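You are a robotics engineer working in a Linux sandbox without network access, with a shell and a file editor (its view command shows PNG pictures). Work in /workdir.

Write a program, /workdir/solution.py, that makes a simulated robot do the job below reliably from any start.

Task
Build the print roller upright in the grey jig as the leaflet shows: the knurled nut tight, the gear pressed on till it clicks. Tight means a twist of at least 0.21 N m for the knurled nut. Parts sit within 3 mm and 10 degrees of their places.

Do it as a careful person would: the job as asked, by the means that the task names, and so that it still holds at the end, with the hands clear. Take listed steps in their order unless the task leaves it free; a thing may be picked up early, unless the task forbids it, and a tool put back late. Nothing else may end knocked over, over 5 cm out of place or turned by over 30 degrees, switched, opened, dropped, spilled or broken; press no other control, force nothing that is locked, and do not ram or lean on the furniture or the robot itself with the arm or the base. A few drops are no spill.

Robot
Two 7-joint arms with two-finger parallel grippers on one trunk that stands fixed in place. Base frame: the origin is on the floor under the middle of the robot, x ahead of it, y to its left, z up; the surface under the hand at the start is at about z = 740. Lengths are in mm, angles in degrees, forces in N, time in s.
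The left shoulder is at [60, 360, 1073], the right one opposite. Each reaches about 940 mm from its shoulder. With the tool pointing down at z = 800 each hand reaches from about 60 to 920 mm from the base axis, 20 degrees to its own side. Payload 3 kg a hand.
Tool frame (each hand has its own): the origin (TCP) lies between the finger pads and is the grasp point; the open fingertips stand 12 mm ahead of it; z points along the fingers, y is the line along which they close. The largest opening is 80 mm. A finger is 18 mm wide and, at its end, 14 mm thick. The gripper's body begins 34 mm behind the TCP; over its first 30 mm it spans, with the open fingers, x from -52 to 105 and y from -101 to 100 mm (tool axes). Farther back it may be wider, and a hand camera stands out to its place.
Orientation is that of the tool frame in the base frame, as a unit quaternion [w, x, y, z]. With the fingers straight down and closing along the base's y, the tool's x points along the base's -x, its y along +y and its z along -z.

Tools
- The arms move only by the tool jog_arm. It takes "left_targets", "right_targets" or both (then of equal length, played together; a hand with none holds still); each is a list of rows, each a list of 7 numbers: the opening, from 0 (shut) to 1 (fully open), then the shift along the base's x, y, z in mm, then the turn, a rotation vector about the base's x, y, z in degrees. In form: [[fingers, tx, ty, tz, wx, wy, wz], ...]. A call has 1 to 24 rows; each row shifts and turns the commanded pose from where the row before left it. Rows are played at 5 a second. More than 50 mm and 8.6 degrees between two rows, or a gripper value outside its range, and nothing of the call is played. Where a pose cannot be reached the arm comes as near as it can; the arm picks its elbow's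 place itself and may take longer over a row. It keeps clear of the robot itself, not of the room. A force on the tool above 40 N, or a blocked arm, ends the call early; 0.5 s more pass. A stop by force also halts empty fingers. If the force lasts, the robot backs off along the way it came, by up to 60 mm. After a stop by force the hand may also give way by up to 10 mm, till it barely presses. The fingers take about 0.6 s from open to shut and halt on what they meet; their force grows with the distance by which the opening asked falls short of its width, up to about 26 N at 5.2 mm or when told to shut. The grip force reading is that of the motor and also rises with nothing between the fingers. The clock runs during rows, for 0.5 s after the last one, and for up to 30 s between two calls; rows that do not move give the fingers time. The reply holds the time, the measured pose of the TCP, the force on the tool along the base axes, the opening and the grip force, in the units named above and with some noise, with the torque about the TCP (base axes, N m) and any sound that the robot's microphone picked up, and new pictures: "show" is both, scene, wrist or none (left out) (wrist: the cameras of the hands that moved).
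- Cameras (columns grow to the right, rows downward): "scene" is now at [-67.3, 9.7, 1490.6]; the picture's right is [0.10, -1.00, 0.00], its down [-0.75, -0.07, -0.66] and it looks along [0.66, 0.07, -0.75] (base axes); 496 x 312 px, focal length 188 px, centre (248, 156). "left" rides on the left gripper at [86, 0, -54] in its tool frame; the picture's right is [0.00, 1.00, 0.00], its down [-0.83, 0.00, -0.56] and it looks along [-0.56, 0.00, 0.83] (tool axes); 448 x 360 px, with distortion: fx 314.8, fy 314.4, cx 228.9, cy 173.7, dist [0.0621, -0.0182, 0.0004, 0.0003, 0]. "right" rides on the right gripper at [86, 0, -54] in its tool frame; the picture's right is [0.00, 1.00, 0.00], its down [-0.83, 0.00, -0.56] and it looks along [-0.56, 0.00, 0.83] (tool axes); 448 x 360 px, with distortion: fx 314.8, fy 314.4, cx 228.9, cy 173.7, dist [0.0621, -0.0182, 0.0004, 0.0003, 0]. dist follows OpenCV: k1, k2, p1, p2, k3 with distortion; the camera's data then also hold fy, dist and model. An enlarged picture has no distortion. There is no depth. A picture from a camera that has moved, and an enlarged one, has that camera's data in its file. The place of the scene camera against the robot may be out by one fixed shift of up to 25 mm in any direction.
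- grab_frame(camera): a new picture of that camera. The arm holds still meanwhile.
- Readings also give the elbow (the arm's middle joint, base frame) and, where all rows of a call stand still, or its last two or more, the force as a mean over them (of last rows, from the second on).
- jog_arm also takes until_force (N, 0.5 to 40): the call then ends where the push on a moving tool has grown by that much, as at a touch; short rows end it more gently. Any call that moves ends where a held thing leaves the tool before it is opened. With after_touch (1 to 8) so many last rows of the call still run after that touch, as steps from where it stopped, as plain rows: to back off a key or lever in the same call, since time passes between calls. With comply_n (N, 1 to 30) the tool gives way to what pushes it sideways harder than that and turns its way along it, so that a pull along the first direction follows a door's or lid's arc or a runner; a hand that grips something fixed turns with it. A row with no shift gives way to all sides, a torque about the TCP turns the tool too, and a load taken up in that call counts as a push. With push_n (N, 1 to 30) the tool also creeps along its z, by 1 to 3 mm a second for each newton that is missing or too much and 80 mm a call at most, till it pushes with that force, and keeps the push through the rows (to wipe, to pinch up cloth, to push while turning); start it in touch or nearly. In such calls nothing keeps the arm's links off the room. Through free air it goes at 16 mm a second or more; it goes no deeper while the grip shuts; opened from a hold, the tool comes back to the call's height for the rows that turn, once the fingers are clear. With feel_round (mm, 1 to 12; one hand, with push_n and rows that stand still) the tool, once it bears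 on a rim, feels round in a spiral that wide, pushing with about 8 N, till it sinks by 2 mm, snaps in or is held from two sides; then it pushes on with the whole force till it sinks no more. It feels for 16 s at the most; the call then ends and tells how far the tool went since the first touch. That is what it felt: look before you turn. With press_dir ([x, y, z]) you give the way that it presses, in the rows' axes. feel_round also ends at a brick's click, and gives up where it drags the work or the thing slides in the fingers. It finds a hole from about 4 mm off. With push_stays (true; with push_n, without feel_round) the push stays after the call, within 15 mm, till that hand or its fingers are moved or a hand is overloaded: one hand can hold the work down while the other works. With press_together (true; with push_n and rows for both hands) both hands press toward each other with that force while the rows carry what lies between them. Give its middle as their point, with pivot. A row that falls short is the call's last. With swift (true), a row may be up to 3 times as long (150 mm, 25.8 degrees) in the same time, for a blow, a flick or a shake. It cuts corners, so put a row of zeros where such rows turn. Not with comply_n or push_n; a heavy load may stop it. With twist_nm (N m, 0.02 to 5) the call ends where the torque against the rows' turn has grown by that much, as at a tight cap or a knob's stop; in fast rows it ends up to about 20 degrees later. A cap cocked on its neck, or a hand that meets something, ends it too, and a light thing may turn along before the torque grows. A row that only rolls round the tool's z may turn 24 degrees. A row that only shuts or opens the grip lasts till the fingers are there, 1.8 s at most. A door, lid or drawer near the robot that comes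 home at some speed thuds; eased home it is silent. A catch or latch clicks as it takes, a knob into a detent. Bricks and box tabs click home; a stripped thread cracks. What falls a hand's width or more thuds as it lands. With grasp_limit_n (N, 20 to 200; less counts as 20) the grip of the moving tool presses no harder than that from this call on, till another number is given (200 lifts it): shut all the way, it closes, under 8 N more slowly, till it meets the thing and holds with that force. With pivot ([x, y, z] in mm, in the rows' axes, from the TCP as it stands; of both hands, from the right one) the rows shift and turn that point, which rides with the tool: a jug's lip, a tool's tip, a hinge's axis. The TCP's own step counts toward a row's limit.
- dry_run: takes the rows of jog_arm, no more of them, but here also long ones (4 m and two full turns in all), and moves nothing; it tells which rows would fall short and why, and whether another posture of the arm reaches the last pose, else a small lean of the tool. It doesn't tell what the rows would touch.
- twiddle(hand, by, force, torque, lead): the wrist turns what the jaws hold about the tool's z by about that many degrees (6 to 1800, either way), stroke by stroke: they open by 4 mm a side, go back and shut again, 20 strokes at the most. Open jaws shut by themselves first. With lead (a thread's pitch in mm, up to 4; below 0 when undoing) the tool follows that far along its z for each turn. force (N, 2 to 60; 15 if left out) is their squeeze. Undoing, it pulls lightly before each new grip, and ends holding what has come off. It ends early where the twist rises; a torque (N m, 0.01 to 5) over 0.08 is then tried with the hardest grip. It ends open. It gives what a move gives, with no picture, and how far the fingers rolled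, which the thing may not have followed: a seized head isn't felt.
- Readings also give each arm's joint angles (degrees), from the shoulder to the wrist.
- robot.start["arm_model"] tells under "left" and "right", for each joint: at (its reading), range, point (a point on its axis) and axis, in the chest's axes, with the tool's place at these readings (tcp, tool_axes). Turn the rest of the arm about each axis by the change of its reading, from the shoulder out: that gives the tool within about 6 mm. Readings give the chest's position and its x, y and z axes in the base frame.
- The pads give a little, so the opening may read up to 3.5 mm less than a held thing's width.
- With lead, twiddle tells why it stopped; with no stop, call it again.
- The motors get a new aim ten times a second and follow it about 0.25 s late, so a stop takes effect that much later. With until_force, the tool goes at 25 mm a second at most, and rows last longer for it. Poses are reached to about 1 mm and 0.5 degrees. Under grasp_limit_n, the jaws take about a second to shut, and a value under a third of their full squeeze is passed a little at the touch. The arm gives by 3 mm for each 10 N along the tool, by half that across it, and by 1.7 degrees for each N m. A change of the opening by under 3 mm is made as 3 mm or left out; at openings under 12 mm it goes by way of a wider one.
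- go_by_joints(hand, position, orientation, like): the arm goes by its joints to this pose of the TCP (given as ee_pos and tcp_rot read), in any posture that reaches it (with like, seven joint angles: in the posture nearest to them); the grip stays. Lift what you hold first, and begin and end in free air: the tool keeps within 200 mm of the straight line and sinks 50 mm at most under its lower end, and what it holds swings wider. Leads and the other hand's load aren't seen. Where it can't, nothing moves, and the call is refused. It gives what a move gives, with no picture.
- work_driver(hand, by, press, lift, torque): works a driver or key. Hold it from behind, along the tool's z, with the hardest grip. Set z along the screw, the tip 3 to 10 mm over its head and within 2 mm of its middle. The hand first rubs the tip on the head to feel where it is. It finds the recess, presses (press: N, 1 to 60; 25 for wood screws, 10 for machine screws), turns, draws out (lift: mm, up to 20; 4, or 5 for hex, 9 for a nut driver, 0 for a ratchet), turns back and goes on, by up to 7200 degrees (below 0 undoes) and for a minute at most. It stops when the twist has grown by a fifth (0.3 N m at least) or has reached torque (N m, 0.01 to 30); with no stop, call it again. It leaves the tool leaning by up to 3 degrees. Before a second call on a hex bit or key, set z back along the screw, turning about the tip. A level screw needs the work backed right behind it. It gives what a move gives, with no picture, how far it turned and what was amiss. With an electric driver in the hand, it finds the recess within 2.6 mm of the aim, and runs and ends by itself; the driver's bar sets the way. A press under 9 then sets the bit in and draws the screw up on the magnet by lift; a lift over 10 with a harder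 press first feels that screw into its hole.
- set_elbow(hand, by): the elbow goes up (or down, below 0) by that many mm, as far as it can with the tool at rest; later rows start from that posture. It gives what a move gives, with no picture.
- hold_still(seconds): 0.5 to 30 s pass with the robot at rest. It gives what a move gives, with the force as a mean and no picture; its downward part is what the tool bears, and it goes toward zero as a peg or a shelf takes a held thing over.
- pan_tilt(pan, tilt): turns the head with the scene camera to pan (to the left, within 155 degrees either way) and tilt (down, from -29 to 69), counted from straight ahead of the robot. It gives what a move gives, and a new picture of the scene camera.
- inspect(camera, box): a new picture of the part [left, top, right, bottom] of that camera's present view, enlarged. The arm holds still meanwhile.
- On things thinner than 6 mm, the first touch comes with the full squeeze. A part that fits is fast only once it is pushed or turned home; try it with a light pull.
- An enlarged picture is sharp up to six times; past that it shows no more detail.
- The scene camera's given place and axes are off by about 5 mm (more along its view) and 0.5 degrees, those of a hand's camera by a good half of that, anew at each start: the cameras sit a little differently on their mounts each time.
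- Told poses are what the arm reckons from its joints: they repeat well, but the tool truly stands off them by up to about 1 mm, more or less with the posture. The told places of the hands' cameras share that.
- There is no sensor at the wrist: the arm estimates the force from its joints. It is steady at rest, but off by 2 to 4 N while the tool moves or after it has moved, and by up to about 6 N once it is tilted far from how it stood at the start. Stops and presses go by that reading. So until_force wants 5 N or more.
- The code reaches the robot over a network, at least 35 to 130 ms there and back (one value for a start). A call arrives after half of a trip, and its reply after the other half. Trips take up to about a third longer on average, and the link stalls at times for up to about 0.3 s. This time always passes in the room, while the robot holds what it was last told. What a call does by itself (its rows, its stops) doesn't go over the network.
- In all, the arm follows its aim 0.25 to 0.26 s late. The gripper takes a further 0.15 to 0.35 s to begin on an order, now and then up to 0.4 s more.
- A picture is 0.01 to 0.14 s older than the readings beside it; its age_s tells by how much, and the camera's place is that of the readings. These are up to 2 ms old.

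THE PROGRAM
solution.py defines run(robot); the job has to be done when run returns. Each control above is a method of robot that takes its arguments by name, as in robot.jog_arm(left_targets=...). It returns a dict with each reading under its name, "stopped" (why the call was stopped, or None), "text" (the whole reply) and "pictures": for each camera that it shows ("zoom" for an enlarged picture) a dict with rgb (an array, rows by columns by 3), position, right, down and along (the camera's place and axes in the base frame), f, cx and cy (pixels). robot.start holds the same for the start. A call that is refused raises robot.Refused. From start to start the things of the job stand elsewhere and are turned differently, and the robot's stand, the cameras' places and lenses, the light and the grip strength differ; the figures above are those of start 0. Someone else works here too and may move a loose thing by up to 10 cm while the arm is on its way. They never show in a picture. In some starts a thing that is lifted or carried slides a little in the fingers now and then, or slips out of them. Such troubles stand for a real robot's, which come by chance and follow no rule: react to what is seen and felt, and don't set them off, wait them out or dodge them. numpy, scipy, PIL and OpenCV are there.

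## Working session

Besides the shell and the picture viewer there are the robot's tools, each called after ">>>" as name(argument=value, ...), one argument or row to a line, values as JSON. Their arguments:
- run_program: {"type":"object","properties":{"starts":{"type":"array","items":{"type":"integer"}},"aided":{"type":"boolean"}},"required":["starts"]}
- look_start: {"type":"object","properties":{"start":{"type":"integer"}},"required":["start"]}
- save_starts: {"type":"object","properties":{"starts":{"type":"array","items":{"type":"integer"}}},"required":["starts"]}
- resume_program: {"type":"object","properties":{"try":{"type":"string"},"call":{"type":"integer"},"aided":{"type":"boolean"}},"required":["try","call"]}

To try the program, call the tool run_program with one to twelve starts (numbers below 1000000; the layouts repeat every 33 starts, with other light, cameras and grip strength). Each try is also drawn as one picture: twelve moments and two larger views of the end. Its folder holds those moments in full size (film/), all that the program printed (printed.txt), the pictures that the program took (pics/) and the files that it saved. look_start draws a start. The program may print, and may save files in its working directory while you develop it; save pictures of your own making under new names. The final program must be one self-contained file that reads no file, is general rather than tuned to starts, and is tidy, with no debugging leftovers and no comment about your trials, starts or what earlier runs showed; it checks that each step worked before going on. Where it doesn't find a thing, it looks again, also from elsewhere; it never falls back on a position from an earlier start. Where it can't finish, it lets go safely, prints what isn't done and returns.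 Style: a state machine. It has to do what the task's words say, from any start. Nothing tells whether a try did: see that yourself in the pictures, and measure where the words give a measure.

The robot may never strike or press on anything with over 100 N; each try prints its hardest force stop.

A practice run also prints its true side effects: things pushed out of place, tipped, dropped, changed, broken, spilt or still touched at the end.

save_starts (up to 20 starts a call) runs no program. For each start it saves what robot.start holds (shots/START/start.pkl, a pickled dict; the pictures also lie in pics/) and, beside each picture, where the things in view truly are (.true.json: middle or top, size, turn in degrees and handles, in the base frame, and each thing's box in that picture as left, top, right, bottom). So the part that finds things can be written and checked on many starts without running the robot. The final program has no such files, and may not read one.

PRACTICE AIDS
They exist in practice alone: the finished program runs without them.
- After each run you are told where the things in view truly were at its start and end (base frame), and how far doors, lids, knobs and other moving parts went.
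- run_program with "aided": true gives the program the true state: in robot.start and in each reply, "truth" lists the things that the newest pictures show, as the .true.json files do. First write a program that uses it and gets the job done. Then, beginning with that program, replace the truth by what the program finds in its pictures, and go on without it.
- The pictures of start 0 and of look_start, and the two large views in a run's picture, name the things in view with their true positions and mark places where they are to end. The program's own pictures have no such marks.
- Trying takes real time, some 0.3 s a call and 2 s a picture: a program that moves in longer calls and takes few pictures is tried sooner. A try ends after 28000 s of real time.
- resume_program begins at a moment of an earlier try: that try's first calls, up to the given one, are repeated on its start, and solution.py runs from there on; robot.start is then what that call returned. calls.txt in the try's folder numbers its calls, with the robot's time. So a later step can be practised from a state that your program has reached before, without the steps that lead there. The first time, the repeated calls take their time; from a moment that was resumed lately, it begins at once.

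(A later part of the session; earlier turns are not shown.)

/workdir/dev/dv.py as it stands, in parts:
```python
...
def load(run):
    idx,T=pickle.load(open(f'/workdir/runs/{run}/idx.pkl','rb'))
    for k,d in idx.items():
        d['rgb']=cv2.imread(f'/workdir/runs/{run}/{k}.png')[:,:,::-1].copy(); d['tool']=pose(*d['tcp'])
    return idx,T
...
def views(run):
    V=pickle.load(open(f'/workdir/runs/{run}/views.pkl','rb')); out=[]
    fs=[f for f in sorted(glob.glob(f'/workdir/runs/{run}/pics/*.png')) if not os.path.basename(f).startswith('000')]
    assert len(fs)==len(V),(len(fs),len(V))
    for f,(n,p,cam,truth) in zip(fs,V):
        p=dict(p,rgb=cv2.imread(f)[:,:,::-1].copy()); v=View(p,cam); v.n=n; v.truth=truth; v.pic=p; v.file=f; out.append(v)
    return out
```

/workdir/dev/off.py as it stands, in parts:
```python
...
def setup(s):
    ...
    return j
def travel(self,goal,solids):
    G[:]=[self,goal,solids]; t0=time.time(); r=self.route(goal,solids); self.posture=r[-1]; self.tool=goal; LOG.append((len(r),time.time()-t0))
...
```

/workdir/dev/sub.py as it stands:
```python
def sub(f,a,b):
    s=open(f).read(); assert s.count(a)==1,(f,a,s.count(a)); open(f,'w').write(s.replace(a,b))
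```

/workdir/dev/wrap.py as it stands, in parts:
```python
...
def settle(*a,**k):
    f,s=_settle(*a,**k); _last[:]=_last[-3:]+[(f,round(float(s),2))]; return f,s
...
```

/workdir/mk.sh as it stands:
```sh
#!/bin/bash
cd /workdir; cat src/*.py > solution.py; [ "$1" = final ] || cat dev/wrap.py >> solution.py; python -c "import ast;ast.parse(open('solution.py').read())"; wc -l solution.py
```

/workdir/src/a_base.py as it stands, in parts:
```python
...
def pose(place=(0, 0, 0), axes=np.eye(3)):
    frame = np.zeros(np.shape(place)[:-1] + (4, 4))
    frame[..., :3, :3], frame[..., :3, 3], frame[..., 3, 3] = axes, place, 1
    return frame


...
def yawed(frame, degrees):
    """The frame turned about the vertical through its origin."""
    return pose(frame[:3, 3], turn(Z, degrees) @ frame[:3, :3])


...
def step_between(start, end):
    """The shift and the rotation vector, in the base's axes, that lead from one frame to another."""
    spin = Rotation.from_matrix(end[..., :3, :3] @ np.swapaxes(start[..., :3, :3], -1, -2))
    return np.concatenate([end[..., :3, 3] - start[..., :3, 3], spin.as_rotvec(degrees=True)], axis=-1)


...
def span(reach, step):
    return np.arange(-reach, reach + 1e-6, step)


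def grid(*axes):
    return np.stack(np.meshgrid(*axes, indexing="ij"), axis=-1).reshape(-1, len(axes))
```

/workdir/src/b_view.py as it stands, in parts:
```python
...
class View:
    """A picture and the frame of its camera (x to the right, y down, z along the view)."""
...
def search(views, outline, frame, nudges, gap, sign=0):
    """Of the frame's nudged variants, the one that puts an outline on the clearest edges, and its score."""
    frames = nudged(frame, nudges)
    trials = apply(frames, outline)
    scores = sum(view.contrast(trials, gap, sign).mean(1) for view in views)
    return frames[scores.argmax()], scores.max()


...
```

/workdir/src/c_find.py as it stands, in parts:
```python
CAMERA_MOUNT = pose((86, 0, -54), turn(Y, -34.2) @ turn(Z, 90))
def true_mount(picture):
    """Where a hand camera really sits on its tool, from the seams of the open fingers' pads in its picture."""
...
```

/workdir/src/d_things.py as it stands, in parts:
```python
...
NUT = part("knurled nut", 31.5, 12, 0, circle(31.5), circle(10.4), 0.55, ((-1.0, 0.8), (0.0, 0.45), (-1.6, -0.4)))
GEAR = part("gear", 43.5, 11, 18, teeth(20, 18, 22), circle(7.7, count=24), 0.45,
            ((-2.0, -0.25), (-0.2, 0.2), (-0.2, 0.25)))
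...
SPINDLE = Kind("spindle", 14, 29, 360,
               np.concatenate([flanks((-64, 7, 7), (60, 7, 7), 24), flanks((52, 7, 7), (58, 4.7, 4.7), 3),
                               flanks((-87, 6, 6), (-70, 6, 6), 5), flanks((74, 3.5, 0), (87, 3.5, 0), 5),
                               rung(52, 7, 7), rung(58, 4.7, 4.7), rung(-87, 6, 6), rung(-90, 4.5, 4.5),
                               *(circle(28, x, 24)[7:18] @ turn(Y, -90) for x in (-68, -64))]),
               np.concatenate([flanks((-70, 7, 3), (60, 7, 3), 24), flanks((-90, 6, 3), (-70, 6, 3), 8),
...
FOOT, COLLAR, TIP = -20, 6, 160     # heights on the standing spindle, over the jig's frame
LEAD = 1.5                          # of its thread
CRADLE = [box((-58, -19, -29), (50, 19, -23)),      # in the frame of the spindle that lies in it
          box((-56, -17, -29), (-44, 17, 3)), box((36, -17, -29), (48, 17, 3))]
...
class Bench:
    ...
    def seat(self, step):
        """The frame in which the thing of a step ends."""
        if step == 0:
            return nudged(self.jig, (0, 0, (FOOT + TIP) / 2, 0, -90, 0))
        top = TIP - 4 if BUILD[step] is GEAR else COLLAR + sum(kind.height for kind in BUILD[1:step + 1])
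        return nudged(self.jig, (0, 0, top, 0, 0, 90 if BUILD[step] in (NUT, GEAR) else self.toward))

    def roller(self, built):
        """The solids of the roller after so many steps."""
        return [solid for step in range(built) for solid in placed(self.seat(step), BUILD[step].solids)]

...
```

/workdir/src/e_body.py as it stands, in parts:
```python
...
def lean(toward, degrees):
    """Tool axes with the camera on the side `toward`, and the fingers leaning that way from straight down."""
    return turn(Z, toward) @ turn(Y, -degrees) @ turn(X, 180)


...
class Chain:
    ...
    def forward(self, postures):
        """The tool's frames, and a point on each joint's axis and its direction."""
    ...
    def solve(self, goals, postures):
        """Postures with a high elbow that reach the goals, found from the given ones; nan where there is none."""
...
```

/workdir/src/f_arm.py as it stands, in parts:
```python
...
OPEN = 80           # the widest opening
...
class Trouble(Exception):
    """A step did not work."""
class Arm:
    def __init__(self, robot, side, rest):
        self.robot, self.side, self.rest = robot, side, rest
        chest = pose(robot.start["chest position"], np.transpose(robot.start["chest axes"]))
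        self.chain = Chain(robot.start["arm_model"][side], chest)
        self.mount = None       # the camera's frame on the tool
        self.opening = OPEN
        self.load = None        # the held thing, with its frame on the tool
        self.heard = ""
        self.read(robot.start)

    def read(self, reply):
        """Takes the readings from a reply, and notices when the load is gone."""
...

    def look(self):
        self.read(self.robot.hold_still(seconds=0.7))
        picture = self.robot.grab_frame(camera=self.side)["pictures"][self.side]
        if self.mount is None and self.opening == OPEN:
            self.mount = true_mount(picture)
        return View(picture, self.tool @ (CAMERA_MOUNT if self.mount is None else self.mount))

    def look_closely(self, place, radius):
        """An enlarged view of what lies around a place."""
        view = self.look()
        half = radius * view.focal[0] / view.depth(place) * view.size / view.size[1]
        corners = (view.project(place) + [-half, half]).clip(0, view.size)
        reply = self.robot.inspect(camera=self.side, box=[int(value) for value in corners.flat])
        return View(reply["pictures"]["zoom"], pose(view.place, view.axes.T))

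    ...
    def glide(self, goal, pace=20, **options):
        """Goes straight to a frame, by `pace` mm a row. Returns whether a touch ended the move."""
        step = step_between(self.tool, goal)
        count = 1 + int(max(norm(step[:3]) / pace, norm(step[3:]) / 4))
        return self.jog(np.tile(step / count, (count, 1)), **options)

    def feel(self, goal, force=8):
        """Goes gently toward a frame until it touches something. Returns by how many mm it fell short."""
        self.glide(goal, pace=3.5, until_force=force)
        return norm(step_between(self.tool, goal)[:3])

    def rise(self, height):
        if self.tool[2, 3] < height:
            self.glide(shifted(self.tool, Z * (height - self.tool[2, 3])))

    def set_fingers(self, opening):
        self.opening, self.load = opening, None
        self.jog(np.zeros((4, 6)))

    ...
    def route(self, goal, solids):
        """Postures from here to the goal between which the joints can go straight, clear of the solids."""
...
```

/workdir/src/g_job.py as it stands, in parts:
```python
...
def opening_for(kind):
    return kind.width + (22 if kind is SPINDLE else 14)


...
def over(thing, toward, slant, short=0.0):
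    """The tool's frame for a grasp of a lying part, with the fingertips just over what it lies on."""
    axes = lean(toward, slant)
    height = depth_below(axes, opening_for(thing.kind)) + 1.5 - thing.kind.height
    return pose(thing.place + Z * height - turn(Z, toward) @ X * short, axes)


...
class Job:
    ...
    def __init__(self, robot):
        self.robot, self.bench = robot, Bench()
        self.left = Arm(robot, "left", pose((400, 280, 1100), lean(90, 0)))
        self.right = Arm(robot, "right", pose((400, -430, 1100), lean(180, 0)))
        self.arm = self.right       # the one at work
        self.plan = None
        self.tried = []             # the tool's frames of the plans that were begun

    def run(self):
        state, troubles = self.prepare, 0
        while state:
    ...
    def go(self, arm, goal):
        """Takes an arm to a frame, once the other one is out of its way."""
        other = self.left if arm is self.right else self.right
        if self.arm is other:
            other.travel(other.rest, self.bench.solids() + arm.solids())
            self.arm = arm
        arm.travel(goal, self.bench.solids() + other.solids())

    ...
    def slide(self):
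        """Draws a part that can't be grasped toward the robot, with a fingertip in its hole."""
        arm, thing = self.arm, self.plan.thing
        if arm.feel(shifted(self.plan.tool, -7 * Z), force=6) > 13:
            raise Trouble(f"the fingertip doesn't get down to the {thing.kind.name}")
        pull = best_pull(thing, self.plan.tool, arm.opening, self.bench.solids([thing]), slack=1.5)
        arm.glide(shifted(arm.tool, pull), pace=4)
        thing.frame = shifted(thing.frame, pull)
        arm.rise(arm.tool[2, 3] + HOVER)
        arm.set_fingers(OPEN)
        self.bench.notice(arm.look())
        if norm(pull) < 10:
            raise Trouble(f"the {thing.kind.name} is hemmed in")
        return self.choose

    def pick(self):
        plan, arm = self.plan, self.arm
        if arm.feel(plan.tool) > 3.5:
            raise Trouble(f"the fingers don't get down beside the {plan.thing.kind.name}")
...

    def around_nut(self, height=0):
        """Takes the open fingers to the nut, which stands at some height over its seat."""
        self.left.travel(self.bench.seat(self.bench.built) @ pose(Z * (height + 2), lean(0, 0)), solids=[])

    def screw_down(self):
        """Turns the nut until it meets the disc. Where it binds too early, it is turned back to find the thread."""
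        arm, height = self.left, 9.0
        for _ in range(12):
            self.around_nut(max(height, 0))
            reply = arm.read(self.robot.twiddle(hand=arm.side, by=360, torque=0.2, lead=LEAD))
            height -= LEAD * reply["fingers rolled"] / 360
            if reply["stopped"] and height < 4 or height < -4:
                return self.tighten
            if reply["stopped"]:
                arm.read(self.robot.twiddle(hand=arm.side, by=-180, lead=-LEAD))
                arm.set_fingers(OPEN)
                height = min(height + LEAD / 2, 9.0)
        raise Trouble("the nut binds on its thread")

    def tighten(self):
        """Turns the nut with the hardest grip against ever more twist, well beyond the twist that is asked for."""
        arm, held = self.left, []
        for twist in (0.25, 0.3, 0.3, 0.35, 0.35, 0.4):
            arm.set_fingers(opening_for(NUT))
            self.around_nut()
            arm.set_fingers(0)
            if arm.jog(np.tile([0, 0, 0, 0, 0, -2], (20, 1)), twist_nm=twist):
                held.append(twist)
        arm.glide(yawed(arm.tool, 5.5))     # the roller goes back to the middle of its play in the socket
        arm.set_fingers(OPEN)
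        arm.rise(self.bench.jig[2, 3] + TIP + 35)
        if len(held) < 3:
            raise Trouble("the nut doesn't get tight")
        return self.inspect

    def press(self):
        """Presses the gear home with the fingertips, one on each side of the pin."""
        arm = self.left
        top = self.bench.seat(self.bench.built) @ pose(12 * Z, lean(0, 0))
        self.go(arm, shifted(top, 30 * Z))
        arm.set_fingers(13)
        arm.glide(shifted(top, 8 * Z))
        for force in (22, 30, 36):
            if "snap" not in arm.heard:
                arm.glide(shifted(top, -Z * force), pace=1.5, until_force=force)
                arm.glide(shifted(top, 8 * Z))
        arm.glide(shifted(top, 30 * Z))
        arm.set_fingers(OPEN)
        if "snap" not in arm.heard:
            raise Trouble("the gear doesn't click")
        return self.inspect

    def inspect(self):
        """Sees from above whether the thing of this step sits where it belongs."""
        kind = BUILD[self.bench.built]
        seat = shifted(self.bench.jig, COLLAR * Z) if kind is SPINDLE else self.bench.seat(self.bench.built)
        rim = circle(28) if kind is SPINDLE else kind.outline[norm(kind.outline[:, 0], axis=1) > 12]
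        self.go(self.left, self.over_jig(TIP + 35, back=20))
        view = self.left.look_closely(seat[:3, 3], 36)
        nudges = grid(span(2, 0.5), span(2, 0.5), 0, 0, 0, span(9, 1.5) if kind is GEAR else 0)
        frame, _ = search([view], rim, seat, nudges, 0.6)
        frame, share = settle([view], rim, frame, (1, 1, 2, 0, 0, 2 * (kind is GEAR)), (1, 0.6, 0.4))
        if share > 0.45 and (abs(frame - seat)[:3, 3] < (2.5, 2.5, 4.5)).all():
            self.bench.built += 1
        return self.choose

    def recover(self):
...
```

```bash
cd /workdir && sed -n '208,211p' runs/036_start8/calls.txt | cut -c1-300; ls runs/036_start8; cd dev; cat > t4.py <<'EOF'
from off import *
j=setup(8); a=j.left
def met(q0,q1):
    Q=np.linspace(q0,q1,41); T=a.chain.forward(Q)[0]; P=T[:,:3,3]
    d=P[-1]-P[0]; t=((P-P[0])@d/(d@d)).clip(0,1)
    print('swing',norm(P-np.linspace(P[0],P[-1],41),axis=1).max().round(),'seg',norm(P-P[0]-t[:,None]*d,axis=1).max().round(),'dip',(P[[0,-1],2].min()-P[:,2].min()).round())
    print(np.c_[Q,P,T[:,:3,2]*100,T[:,:3,0]*100][::5].round())
q=a.chain.solve(pose((613.7,248.8,826.5),lean(15,40))[None],np.array([[7,25,2,126,-118,18,-42.]]))[0]
met(q,[ 5.9, 33.1,  4.4, 80.9, 41.5, 65.2, 81.7])
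met([28,31,0,116,-93,22,-55],[ 5. , 38.2,  6.3, 83.7, 42.5, 59. , 76.2])
EOF
OMP_NUM_THREADS=1 python t4.py; grep -c . ../runs/036_start8/calls.txt;  sed -n '94,105p' ../runs/036_start26/calls.txt | cut -c1-300
```

```text
208 392.6 s jog_arm
209 394.4 s jog_arm
210 395.9 s jog_arm
211 397.6 s go_by_joints
calls.txt
film
film.png
log.txt
pics
printed.txt
solution.py
views.pkl
swing 108.0 seg 106.0 dip 0.0
[[   7.   25.    3.  126. -118.   19.  -42.  614.  249.  827.   62.   17.  -77.   74.   20.   64.]
 [   7.   26.    3.  121.  -98.   24.  -27.  668.  260.  858.   61.   30.  -74.   39.   70.   60.]
 [   6.   27.    3.  115.  -78.   30.  -11.  706.  276.  885.   52.   39.  -76.  -14.   91.   38.]
 [   6.   28.    3.  109.  -58.   36.    4.  728.  288.  906.   39.   42.  -82.  -64.   76.    8.]
 [   6.   29.    4.  104.  -38.   42.   20.  739.  288.  922.   25.   35.  -90.  -94.   32.  -14.]
 [   6.   30.    4.   98.  -18.   48.   35.  744.  271.  937.   13.   18.  -97.  -96.  -22.  -17.]
 [   6.   31.    4.   92.    2.   54.   51.  748.  237.  958.    4.   -7. -100.  -74.  -67.    1.]
 [   6.   32.    4.   87.   22.   59.   66.  755.  190.  992.    0.  -36.  -93.  -38.  -86.   33.]
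 [   6.   33.    4.   81.   42.   65.   82.  765.  138. 1046.    0.  -64.  -77.   -0.  -77.   64.]]
swing 67.0 seg 62.0 dip 0.0
[[  28.   31.    0.  116.  -93.   22.  -55.  618.   59.  836.   64.    9.  -77.   75.   15.   64.]
 [  25.   32.    1.  112.  -76.   27.  -39.  659.   84.  853.   58.   19.  -79.   49.   69.   53.]
 [  22.   33.    2.  108.  -59.   31.  -22.  689.  112.  866.   48.   26.  -84.    1.   95.   31.]
 [  19.   34.    2.  104.  -42.   36.   -6.  708.  138.  875.   35.   26.  -90.  -51.   86.    6.]
 [  16.   35.    3.  100.  -25.   40.   11.  719.  156.  882.   21.   19.  -96.  -88.   46.  -10.]
 [  14.   36.    4.   96.   -8.   45.   27.  727.  163.  891.    8.    4. -100.  -99.   -8.   -9.]
 [  11.   36.    5.   92.    9.   50.   43.  735.  160.  905.    0.  -17.  -99.  -83.  -56.    9.]
 [   8.   37.    6.   88.   26.   54.   60.  747.  150.  930.   -3.  -41.  -91.  -46.  -81.   38.]
 [   5.   38.    6.   84.   42.   59.   76.  766.  138.  967.   -1.  -64.  -77.   -1.  -77.   64.]]
385
94 222.2 s go_by_joints
95 223.8 s go_by_joints
96 225.1 s hold_still
97 225.2 s grab_frame
98 227.6 s jog_arm
99 228.6 s jog_arm
100 231.8 s jog_arm
101 233.7 s jog_arm
102 235.5 s jog_arm
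103 238.0 s go_by_joints
104 240.1 s go_by_joints
105 241.4 s hold_still
```

```bash
cd /workdir && cat > /tmp/e.py <<'EOF'
import sys,re; sys.path.insert(0,'dev')
from sub import sub
g='src/g_job.py'; f='src/f_arm.py'
s=open(f).read()
a=s.index('    def travel(')
s=s[:a]+'''    def swing(self, posture):
        """Goes to a posture by the joints; in two halves if the robot finds no way for the whole."""
        tool = self.chain.forward(posture[None])[0][0]
        *xyz, w = Rotation.from_matrix(tool[:3, :3]).as_quat()
        try:
            reply = self.read(self.robot.go_by_joints(hand=self.side, position=tool[:3, 3].tolist(),
                                                      orientation=[w, *xyz], like=posture.tolist()))
        except self.robot.Refused:
            if abs(posture - self.posture).max() < 40:
                raise
            self.swing((self.posture + posture) / 2)
            return self.swing(posture)
        if reply["stopped"] or norm(step_between(self.tool, tool)) > 8:
            raise Trouble(f"the {self.side} arm didn't get to its goal: {reply['stopped']}")

    def travel(self, goal, solids):
        """Goes to a frame on a planned way."""
        for posture in self.route(goal, solids)[1:]:
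            self.swing(posture)
'''
open(f,'w').write(s)
sub(f,'''        self.glide(goal, pace=3.5, until_force=force)
        return norm(step_between(self.tool, goal)[:3])
''','''        short = np.inf
        while True:         # a touch counts once it is felt twice at the same place
            touched = self.glide(goal, pace=3.5, until_force=force)
            short, before = norm(step_between(self.tool, goal)[:3]), short
            if not touched or short < 2.5 or short > before - 1.5:
                return short
''')
sub(f,'''        self.mount = None       # the camera's frame on the tool
''','''        self.picture = robot.start["pictures"][side]
        self.mount = true_mount(self.picture)       # the camera's frame on the tool, once it is known
''')
sub(f,'''    def look(self):
        self.read(self.robot.hold_still(seconds=0.7))
        picture = self.robot.grab_frame(camera=self.side)["pictures"][self.side]
        if self.mount is None and self.opening == OPEN:
            self.mount = true_mount(picture)
        return View(picture, self.tool @ (CAMERA_MOUNT if self.mount is None else self.mount))
''','''    def camera(self):
        return self.tool @ (CAMERA_MOUNT if self.mount is None else self.mount)

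    def look(self):
        self.read(self.robot.hold_still(seconds=0.7))
        self.picture = self.robot.grab_frame(camera=self.side)["pictures"][self.side]
        if self.mount is None and self.opening == OPEN:
            self.mount = true_mount(self.picture)
        return View(self.picture, self.camera())
''')
sub(f,'''        view = self.look()
        half''','''        self.read(self.robot.hold_still(seconds=0.7))
        view = View(self.picture, self.camera())
        half''')
sub(f,'pose(view.place, view.axes.T))','self.camera())')
sub(g,'''opening_for(thing.kind)) + 1.5 - thing.kind.height''','''opening_for(thing.kind)) + (1.5 if slant else 2.5) - thing.kind.height''')
sub(g,'yawed(arm.tool, 5.5)','yawed(arm.tool, 4.5)')
EOF
python /tmp/e.py && cd dev && cat > t4.py <<'EOF'
from off import *
for s in (8,19,26,2):
    d=pickle.load(open(f'/workdir/shots/{s}/start.pkl','rb'))
    V=views(f'036_start{s}')
    print(s,[None if (m:=true_mount(p)) is None else m[:3,3].round(1).tolist() for p in [d['pictures']['left']]+[v.pic for v in V[:8]]])
print([sum(true_mount(pickle.load(open(f'/workdir/shots/{s}/start.pkl','rb'))['pictures'][c]) is None for s in range(33)) for c in ('left','right')])
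EOF
OMP_NUM_THREADS=1 python t4.py
```

```text
8 [[87.3, -1.3, -55.4], [87.3, -1.3, -55.4], [87.3, -1.3, -55.4], [87.3, -1.3, -55.4], [87.3, -1.3, -55.4], [87.3, -1.3, -55.4], [87.3, -1.3, -55.4], [87.3, -1.3, -55.4], [87.3, -1.3, -55.4]]
19 [[89.9, -3.4, -53.4], [90.0, -3.4, -53.3], [90.0, -3.3, -53.2], [90.2, -3.5, -53.3], [90.1, -3.4, -53.3], [90.0, -3.4, -53.3], [90.1, -3.4, -53.3], [90.3, -3.4, -53.3], [90.3, -3.4, -53.3]]
26 [[85.7, 2.2, -54.2], [85.7, 2.2, -54.2], [85.7, 2.2, -54.2], [85.6, 2.2, -54.2], [85.7, 2.2, -54.2], [85.9, 2.3, -54.3], [85.7, 2.2, -54.2], [85.7, 2.2, -54.2], [85.7, 2.2, -54.2]]
2 [[90.7, 2.4, -57.9], [90.7, 2.4, -57.9], [90.7, 2.4, -57.9], [90.7, 2.4, -57.9], [90.7, 2.5, -57.9], [90.7, 2.5, -57.9], [90.7, 2.4, -57.8], [90.7, 2.4, -57.8], [90.7, 2.4, -57.9]]
[0, 0]
```

```bash
cd /workdir && cat > /tmp/e.py <<'EOF'
import sys,re; sys.path.insert(0,'dev')
from sub import sub
g='src/g_job.py'; f='src/f_arm.py'
sub(g,'''        self.tried = []             # the tool's frames of the plans that were begun
''','''        self.tried = []             # the tool's frames of the plans that were begun
        self.thread_left = THREAD   # how far the nut has still to go down
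        self.fastened = {}          # the kinds that were turned tight or clicked home
'''.replace('{}          #','set()       #'))
sub(g,'''        arm.set_fingers(OPEN)
        if kind is NUT:
            return self.screw_down
        if kind is SPINDLE:
            arm.glide(arm.tool @ pose((20, 0, -50)))
        else:
            arm.rise(tip + 35)
        return self.press if kind is GEAR else self.inspect
''','''        arm.set_fingers(OPEN)
        if kind is SPINDLE:
            arm.glide(arm.tool @ pose((20, 0, -50)))
        else:
            arm.rise(tip + 35)
        return self.inspect
''')
s=open(g).read()
a=s.index('    def around_nut('); b=s.index('    def tighten(')
s=s[:a]+'''    def around_nut(self, height=0):
        """The tool's frame with the fingers around the nut, which stands at some height over its seat."""
        return self.bench.seat(self.bench.built) @ pose(Z * (height + 2), lean(0, 0))

    def screw_down(self):
        """Turns the nut until it meets the disc. Where it binds too early, it is turned back to find the thread."""
        arm = self.left
        self.go(arm, self.around_nut(50))
        arm.glide(self.around_nut(THREAD))
        for _ in range(12):
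            arm.travel(self.around_nut(max(self.thread_left, 0)), solids=[])
            reply = arm.read(self.robot.twiddle(hand=arm.side, by=360, torque=0.2, lead=LEAD))
            self.thread_left -= LEAD * reply["fingers rolled"] / 360
            if self.thread_left < (4 if reply["stopped"] else -4):
                return self.tighten
            if reply["stopped"]:
                arm.read(self.robot.twiddle(hand=arm.side, by=-180, lead=-LEAD))
                arm.set_fingers(OPEN)
                self.thread_left = min(self.thread_left + LEAD / 2, THREAD)
        raise Trouble("the nut binds on its thread")

'''+s[b:]
open(g,'w').write(s)
sub(g,'''            self.around_nut()
''','''            arm.travel(self.around_nut(), solids=[])
''')
sub(g,'''            raise Trouble("the nut doesn't get tight")
''','''            raise Trouble("the nut doesn't get tight")
        self.fastened.add(NUT)
''')
sub(g,'''            raise Trouble("the gear doesn't click")
''','''            raise Trouble("the gear doesn't click")
        self.fastened.add(GEAR)
''')
sub(g,'''        nudges = grid(span(2, 0.5), span(2, 0.5), 0, 0, 0, span(9, 1.5) if kind is GEAR else 0)
        frame, _ = search([view], rim, seat, nudges, 0.6)
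        frame, share = settle([view], rim, frame, (1, 1, 2, 0, 0, 2 * (kind is GEAR)), (1, 0.6, 0.4))
        if share > 0.45 and (abs(frame - seat)[:3, 3] < (2.5, 2.5, 4.5)).all():
            self.bench.built += 1
        return self.choose
''','''        loose = kind in {NUT, GEAR} - self.fastened
        heights, yaws = (0, 3, 6, 9) if loose else 0, span(9, 1.5) if kind is GEAR else 0
        frame, _ = search([view], rim, seat, grid(span(2, 0.5), span(2, 0.5), heights, 0, 0, yaws), 0.6)
        frame, share = settle([view], rim, frame, (1, 1, 2, 0, 0, 2 * (kind is GEAR)), (1, 0.6, 0.4))
        if share < 0.45 or (abs(frame - seat)[:3, 3] > (2.5, 2.5, 15 if loose else 4.5)).any():
            print(f"The {kind.name} isn't on the roller.")
        elif loose:
            return self.screw_down if kind is NUT else self.press
        else:
            self.bench.built += 1
        return self.choose
''')
sub('src/d_things.py','''LEAD = 1.5                          # of its thread
''','''LEAD, THREAD = 1.5, 9.0             # the pitch of its thread, and the way that the nut goes on it
''')
EOF
python /tmp/e.py && ./mk.sh && cat > dev/sm.py <<'EOF'
# short summary of runs: sm.py 037
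import sys,glob,re,collections
for d in sorted(sum((glob.glob(f'/workdir/runs/{a}_start*') for a in sys.argv[1:]),[]),key=lambda d:int(d.split('start')[1])):
    L=open(d+'/log.txt').read().splitlines()
    ap=[float(m.group(1)) for l in L if (m:=re.search(r'approach (?:pick|slide) ([\d.]+)',l))]
    ld=[float(m.group(1)) for l in L if (m:=re.search(r'load \w+ ([\d.]+)',l))]
    ins=[(l.split()[3],l.split()[-1]) for l in L if ' inspect ' in l and '!!' not in l and float(l.split()[-1])<0.85]
    sp=[m.group(1) for l in L if (m:=re.search(r'spindle \w+ (\[.*?\])',l))]
    print(d.split('/')[-1],L[-1].split()[:2],'ap',sorted(ap)[:2],'ld',sorted(ld)[:2],'sp',*sp,'ins',' '.join(':'.join(i) for i in ins),'touch',sum('touch' in l for l in L),'rechoose',sum('approach choose' in l for l in L),'tw',sum('twiddle' in l for l in L),sum('twist_nm' in l for l in L),'heard',[m.group(1) for l in L if (m:=re.search(r"'heard': '(.*?)'",l))])
    for l in L:
        if '!!' in l: print('     ',l[:170])
EOF
python dev/sm.py 036
```

```text
1292 solution.py
036_start2 ['424', '946s'] ap [0.8, 0.88] ld [0.84, 0.87] sp [0.97, 0.66] [0.94, 0.66] ins 11:0.65 touch 7 rechoose 0 tw 7 6 heard ['snap']
036_start8 ['385', '865s'] ap [0.89, 0.91] ld [0.82, 0.87] sp [0.99, 0.87] ins 1:0.83 11:0.6 touch 2 rechoose 0 tw 7 6 heard ['snap']
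      209 394s !! refused go_by_joints it found no way there; nothing moved {'position': array([ 765.6,  138.5, 1045.7]), 'like': array([ 5.9, 33.1,  4.4, 80.9, 41.5, 65.2, 81.
036_start19 ['434', '956s'] ap [0.85, 0.86] ld [0.77, 0.85] sp [0.82, 0.84] ins 1:0.67 11:0.67 touch 4 rechoose 0 tw 7 6 heard ['snap']
      249 491s !! approach the white spacer isn't where it was
      398 898s !! grip the left arm was stopped: stopped in row 1 (left hand): the force on the tool passed its limit at 40 N (the readings are from after the stop); the comman
036_start26 ['423', '972s'] ap [0.86, 0.89] ld [0.89, 0.89] sp [0.86, 0.76] ins 1:0.79 11:0.65 touch 1 rechoose 0 tw 7 6 heard ['snap']
      103 238s !! refused go_by_joints it found no way there; nothing moved {'position': array([764.8, 137.4, 966.1]), 'like': array([ 5. , 38.2,  6.3, 83.7, 42.5, 59. , 76.2])
      227 454s !! grip the fingers closed to 0 mm, not on the red ring
```

>>> run_program(
  starts=[0,29,6,23,31,24,25,13],
  aided=true,
)

```text
start 0: the program ran to its end; ended at 1009 s after 435 calls; force stops 0; side effects: none; picture: runs/037_start0/film.png
truly, at the start (base frame, mm): square spindle middle [763.0, 270.0, 769.0], turned 0.0 degrees; bearer disc middle [618.0, 109.0, 744.0], turned -75.0 degrees; red print ring middle [591.0, -108.0, 750.0], turned -66.0 degrees; white spacer middle [698.0, 13.0, 744.0], turned -93.0 degrees; blue print ring middle [400.0, 153.0, 750.0], turned 72.0 degrees; white spacer middle [443.0, 328.0, 744.0], turned -161.0 degrees; red print ring middle [658.0, 202.0, 750.0], turned 61.0 degrees; white spacer middle [871.0, 250.0, 744.0], turned -33.0 degrees; blue print ring middle [878.0, 150.0, 750.0], turned -6.0 degrees; bearer disc middle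 [558.0, 208.0, 744.0], turned 97.0 degrees; knurled nut middle [474.0, 44.0, 746.0], turned 86.0 degrees; black drive gear middle [532.0, 51.0, 745.0], turned -94.0 degrees; leaflet middle [727.0, 413.0, 873.0], turned 1.0 degrees
truly, at the end (base frame, mm): square spindle middle [765.0, 135.0, 840.0], turned 1.0 degrees; bearer disc middle [766.0, 135.0, 780.0], turned -88.0 degrees; red print ring middle [766.0, 135.0, 794.0], turned 1.0 degrees; blue print ring middle [766.0, 136.0, 823.0], turned 91.0 degrees; red print ring middle [766.0, 135.0, 852.0], turned -90.0 degrees; blue print ring middle [766.0, 135.0, 881.0], turned 90.0 degrees; bearer disc middle [766.0, 135.0, 895.0], turned 179.0 degrees; knurled nut middle [765.0, 135.0, 905.0], turned -63.0 degrees; black drive gear middle [765.0, 135.0, 921.0], turned -21.0 degrees; leaflet middle [727.0, 413.0, 873.0], turned 1.0 degrees
mount: the gear slipped out of the fingers
The print roller is built.

start 29: the program ran to its end; ended at 920 s after 388 calls; force stops 0; side effects: none; picture: runs/037_start29/film.png
truly, at the start (base frame, mm): square spindle middle [763.0, 370.0, 769.0], turned 0.0 degrees; bearer disc middle [619.0, 83.0, 744.0], turned -129.0 degrees; red print ring middle [376.0, 144.0, 750.0], turned -125.0 degrees; white spacer middle [481.0, 122.0, 744.0], turned -3.0 degrees; blue print ring middle [738.0, 311.0, 750.0], turned -176.0 degrees; white spacer middle [671.0, 276.0, 744.0], turned 62.0 degrees; red print ring middle [877.0, 139.0, 750.0], turned -39.0 degrees; white spacer middle [857.0, 365.0, 744.0], turned -117.0 degrees; blue print ring middle [780.0, 84.0, 750.0], turned 157.0 degrees; bearer disc middle [598.0, 198.0, 744.0],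 turned 104.0 degrees; knurled nut middle [572.0, 340.0, 746.0], turned 40.0 degrees; black drive gear middle [414.0, 297.0, 745.0], turned -100.0 degrees; leaflet middle [753.0, 523.0, 873.0], turned 1.0 degrees
truly, at the end (base frame, mm): square spindle middle [765.0, 235.0, 840.0], turned 0.0 degrees; bearer disc middle [765.0, 235.0, 895.0], turned -94.0 degrees; red print ring middle [765.0, 235.0, 852.0], turned -92.0 degrees; blue print ring middle [765.0, 235.0, 881.0], turned -93.0 degrees; red print ring middle [765.0, 235.0, 794.0], turned 0.0 degrees; blue print ring middle [765.0, 235.0, 823.0], turned 179.0 degrees; bearer disc middle [765.0, 235.0, 780.0], turned 90.0 degrees; knurled nut middle [765.0, 235.0, 905.0], turned 27.0 degrees; black drive gear middle [765.0, 235.0, 921.0], turned 53.0 degrees
pick: the fingers don't get down beside the gear
approach: the gear isn't where it was
The print roller is built.

start 6: the program ran to its end; ended at 955 s after 401 calls; force stops 0; side effects: none; picture: runs/037_start6/film.png
truly, at the start (base frame, mm): square spindle middle [713.0, 320.0, 769.0], turned 0.0 degrees; bearer disc middle [326.0, -29.0, 744.0], turned 166.0 degrees; red print ring middle [519.0, 116.0, 750.0], turned 150.0 degrees; white spacer middle [478.0, 409.0, 744.0], turned 60.0 degrees; blue print ring middle [418.0, 57.0, 750.0], turned -48.0 degrees; white spacer middle [666.0, 36.0, 744.0], turned 1.0 degrees; red print ring middle [943.0, 306.0, 750.0], turned -111.0 degrees; white spacer middle [834.0, 188.0, 744.0], turned -11.0 degrees; blue print ring middle [825.0, 109.0, 750.0], turned 138.0 degrees; bearer disc middle [389.0, 173.0, 744.0], turned -85.0 degrees; knurled nut middle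 [748.0, 6.0, 746.0], turned 12.0 degrees; black drive gear middle [625.0, 257.0, 745.0], turned 108.0 degrees; leaflet middle [759.0, 475.0, 873.0], turned -2.0 degrees
truly, at the end (base frame, mm): square spindle middle [715.0, 185.0, 840.0], turned 0.0 degrees; bearer disc middle [715.0, 185.0, 895.0], turned 87.0 degrees; red print ring middle [715.0, 185.0, 794.0], turned -179.0 degrees; blue print ring middle [715.0, 185.0, 823.0], turned -91.0 degrees; red print ring middle [715.0, 185.0, 852.0], turned -92.0 degrees; blue print ring middle [715.0, 185.0, 881.0], turned 178.0 degrees; bearer disc middle [715.0, 185.0, 780.0], turned -90.0 degrees; knurled nut middle [715.0, 185.0, 905.0], turned -18.0 degrees; black drive gear middle [715.0, 185.0, 921.0], turned 106.0 degrees
pick: the fingers closed to 0 mm, not on the bearer disc
The print roller is built.

start 23: the program ran to its end; ended at 1008 s after 480 calls; force stops 0; side effects: none; picture: runs/037_start23/film.png
truly, at the start (base frame, mm): square spindle middle [713.0, 320.0, 769.0], turned 0.0 degrees; bearer disc middle [484.0, 415.0, 744.0], turned 108.0 degrees; red print ring middle [560.0, 117.0, 750.0], turned -103.0 degrees; white spacer middle [529.0, 236.0, 744.0], turned 42.0 degrees; blue print ring middle [459.0, 33.0, 750.0], turned -1.0 degrees; white spacer middle [327.0, 197.0, 744.0], turned -55.0 degrees; red print ring middle [719.0, 29.0, 750.0], turned -135.0 degrees; white spacer middle [827.0, 262.0, 744.0], turned -31.0 degrees; blue print ring middle [613.0, -32.0, 750.0], turned 74.0 degrees; bearer disc middle [639.0, 239.0, 744.0], turned 160.0 degrees; knurled nut middle [404.0, 227.0, 746.0], turned -119.0 degrees; black drive gear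 middle [305.0, 16.0, 745.0], turned -114.0 degrees; leaflet middle [775.0, 455.0, 873.0], turned 2.0 degrees
truly, at the end (base frame, mm): square spindle middle [715.0, 185.0, 840.0], turned 0.0 degrees; bearer disc middle [715.0, 185.0, 895.0], turned 88.0 degrees; red print ring middle [715.0, 185.0, 794.0], turned -90.0 degrees; blue print ring middle [715.0, 185.0, 823.0], turned 0.0 degrees; red print ring middle [715.0, 185.0, 852.0], turned -91.0 degrees; blue print ring middle [715.0, 185.0, 881.0], turned 89.0 degrees; bearer disc middle [715.0, 185.0, 780.0], turned -90.0 degrees; knurled nut middle [715.0, 185.0, 905.0], turned 12.0 degrees; black drive gear middle [715.0, 185.0, 921.0], turned -128.0 degrees
mount: the white spacer doesn't sit well in the fingers
pick: the knurled nut slipped out of the fingers
The print roller is built.

start 31: the program ran to its end; ended at 960 s after 394 calls; force stops 0; side effects: none; picture: runs/037_start31/film.png
truly, at the start (base frame, mm): square spindle middle [763.0, 270.0, 769.0], turned 0.0 degrees; bearer disc middle [620.0, 243.0, 744.0], turned 84.0 degrees; red print ring middle [590.0, -93.0, 750.0], turned -176.0 degrees; white spacer middle [454.0, 40.0, 744.0], turned -175.0 degrees; blue print ring middle [502.0, -51.0, 750.0], turned 76.0 degrees; white spacer middle [753.0, -102.0, 744.0], turned -28.0 degrees; red print ring middle [859.0, -64.0, 750.0], turned 147.0 degrees; white spacer middle [844.0, 195.0, 744.0], turned 123.0 degrees; blue print ring middle [628.0, 154.0, 750.0], turned -179.0 degrees; bearer disc middle [394.0, 284.0, 744.0], turned 55.0 degrees; knurled nut middle [725.0, 68.0, 746.0], turned -6.0 degrees; black drive gear middle [628.0, 78.0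, 745.0], turned -119.0 degrees; leaflet middle [756.0, 405.0, 873.0], turned 2.0 degrees
truly, at the end (base frame, mm): square spindle middle [765.0, 135.0, 840.0], turned 1.0 degrees; bearer disc middle [765.0, 135.0, 895.0], turned -92.0 degrees; red print ring middle [765.0, 135.0, 794.0], turned -179.0 degrees; blue print ring middle [765.0, 136.0, 823.0], turned 90.0 degrees; red print ring middle [765.0, 135.0, 852.0], turned -1.0 degrees; blue print ring middle [766.0, 135.0, 881.0], turned 178.0 degrees; bearer disc middle [765.0, 136.0, 780.0], turned 91.0 degrees; knurled nut middle [765.0, 135.0, 905.0], turned 154.0 degrees; black drive gear middle [765.0, 135.0, 921.0], turned 71.0 degrees
pick: the fingers closed to 0 mm, not on the knurled nut
The print roller is built.

start 24: the program ran to its end; ended at 876 s after 375 calls; force stops 0; side effects: none; picture: runs/037_start24/film.png
truly, at the start (base frame, mm): square spindle middle [763.0, 420.0, 769.0], turned 0.0 degrees; bearer disc middle [485.0, 225.0, 744.0], turned 166.0 degrees; red print ring middle [396.0, 75.0, 750.0], turned -168.0 degrees; white spacer middle [330.0, 216.0, 744.0], turned 84.0 degrees; blue print ring middle [508.0, 360.0, 750.0], turned -2.0 degrees; white spacer middle [671.0, 348.0, 744.0], turned 158.0 degrees; red print ring middle [669.0, 137.0, 750.0], turned -91.0 degrees; white spacer middle [843.0, 195.0, 744.0], turned -19.0 degrees; blue print ring middle [760.0, 140.0, 750.0], turned 31.0 degrees; bearer disc middle [595.0, 211.0, 744.0], turned 0.0 degrees; knurled nut middle [597.0, 299.0, 746.0], turned 92.0 degrees; black drive gear middle [386.0, 322.0, 745.0], turned 23.0 degrees; leaflet middle [793.0, 557.0, 873.0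], turned -2.0 degrees
truly, at the end (base frame, mm): square spindle middle [765.0, 285.0, 840.0], turned 1.0 degrees; bearer disc middle [765.0, 285.0, 895.0], turned 176.0 degrees; red print ring middle [765.0, 285.0, 852.0], turned 178.0 degrees; blue print ring middle [765.0, 285.0, 823.0], turned -1.0 degrees; red print ring middle [765.0, 285.0, 794.0], turned -90.0 degrees; blue print ring middle [765.0, 285.0, 881.0], turned 87.0 degrees; bearer disc middle [765.0, 285.0, 780.0], turned 0.0 degrees; knurled nut middle [765.0, 285.0, 905.0], turned 64.0 degrees; black drive gear middle [765.0, 285.0, 921.0], turned 160.0 degrees
The print roller is built.

start 25: the program ran to its end; ended at 897 s after 388 calls; force stops 0; side effects: none; picture: runs/037_start25/film.png
truly, at the start (base frame, mm): square spindle middle [713.0, 270.0, 769.0], turned 0.0 degrees; bearer disc middle [323.0, 200.0, 744.0], turned 168.0 degrees; red print ring middle [598.0, 19.0, 750.0], turned -34.0 degrees; white spacer middle [614.0, 140.0, 744.0], turned 65.0 degrees; blue print ring middle [808.0, 64.0, 750.0], turned 131.0 degrees; white spacer middle [692.0, 211.0, 744.0], turned -147.0 degrees; red print ring middle [774.0, -27.0, 750.0], turned 63.0 degrees; white spacer middle [559.0, 258.0, 744.0], turned -36.0 degrees; blue print ring middle [819.0, 168.0, 750.0], turned -134.0 degrees; bearer disc middle [536.0, 134.0, 744.0], turned -43.0 degrees; knurled nut middle [355.0, -20.0, 746.0], turned -121.0 degrees; black drive gear middle [467.0, 303.0, 745.0], turned 111.0 degrees; leaflet middle [797.0, 402.0, 873.0], turned -1.0 degrees
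truly, at the end (base frame, mm): square spindle middle [715.0, 135.0, 840.0], turned 1.0 degrees; bearer disc middle [715.0, 135.0, 780.0], turned -180.0 degrees; red print ring middle [715.0, 135.0, 794.0], turned -1.0 degrees; blue print ring middle [715.0, 135.0, 881.0], turned 177.0 degrees; red print ring middle [715.0, 135.0, 852.0], turned 88.0 degrees; blue print ring middle [715.0, 135.0, 823.0], turned -91.0 degrees; bearer disc middle [715.0, 135.0, 895.0], turned -3.0 degrees; knurled nut middle [715.0, 135.0, 905.0], turned -170.0 degrees; black drive gear middle [715.0, 135.0, 921.0], turned -110.0 degrees
The print roller is built.

start 13: the program ran to its end; ended at 574 s after 284 calls; force stops 2, the hardest at 40 N; side effects: none; picture: runs/037_start13/film.png
truly, at the start (base frame, mm): square spindle middle [763.0, 270.0, 769.0], turned 0.0 degrees; bearer disc middle [441.0, 42.0, 744.0], turned -28.0 degrees; red print ring middle [852.0, -73.0, 750.0], turned -101.0 degrees; white spacer middle [513.0, 314.0, 744.0], turned -117.0 degrees; blue print ring middle [492.0, 142.0, 750.0], turned -174.0 degrees; white spacer middle [686.0, 80.0, 744.0], turned 26.0 degrees; red print ring middle [843.0, 59.0, 750.0], turned -122.0 degrees; white spacer middle [907.0, 155.0, 744.0], turned 89.0 degrees; blue print ring middle [606.0, 152.0, 750.0], turned 51.0 degrees; bearer disc middle [390.0, 183.0, 744.0], turned 163.0 degrees; knurled nut middle [424.0, 316.0, 746.0], turned -50.0 degrees; black drive gear middle [569.0, 235.0, 745.0], turned 1.0 degrees; leaflet middle [778.0, 432.0, 873.0], turned 0.0 degrees
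truly, at the end (base frame, mm): square spindle middle [765.0, 135.0, 840.0], turned 1.0 degrees; bearer disc middle [441.0, 42.0, 744.0], turned -28.0 degrees; red print ring middle [754.0, 20.0, 766.0], turned -107.0 degrees; white spacer middle [765.0, 136.0, 837.0], turned 128.0 degrees; blue print ring middle [765.0, 135.0, 823.0], turned -179.0 degrees; white spacer middle [686.0, 80.0, 744.0], turned 26.0 degrees; red print ring middle [765.0, 135.0, 794.0], turned -89.0 degrees; blue print ring middle [606.0, 152.0, 750.0], turned 51.0 degrees; knurled nut middle [424.0, 316.0, 746.0], turned -50.0 degrees; black drive gear middle [569.0, 235.0, 745.0], turned 1.0 degrees
pick: the red ring slipped out of the fingers
pick: the fingers closed to 0 mm, not on the bearer disc
set_aside: the right arm was stopped: stopped in row 1 (right hand): the force on the tool passed its limit at 40 N (the readings are from after the stop); the commanded pose is now the measured one
mount: the red ring slipped out of the fingers
Not found: red ring
Not done: red ring, white spacer, blue ring, bearer disc, knurled nut, gear
```

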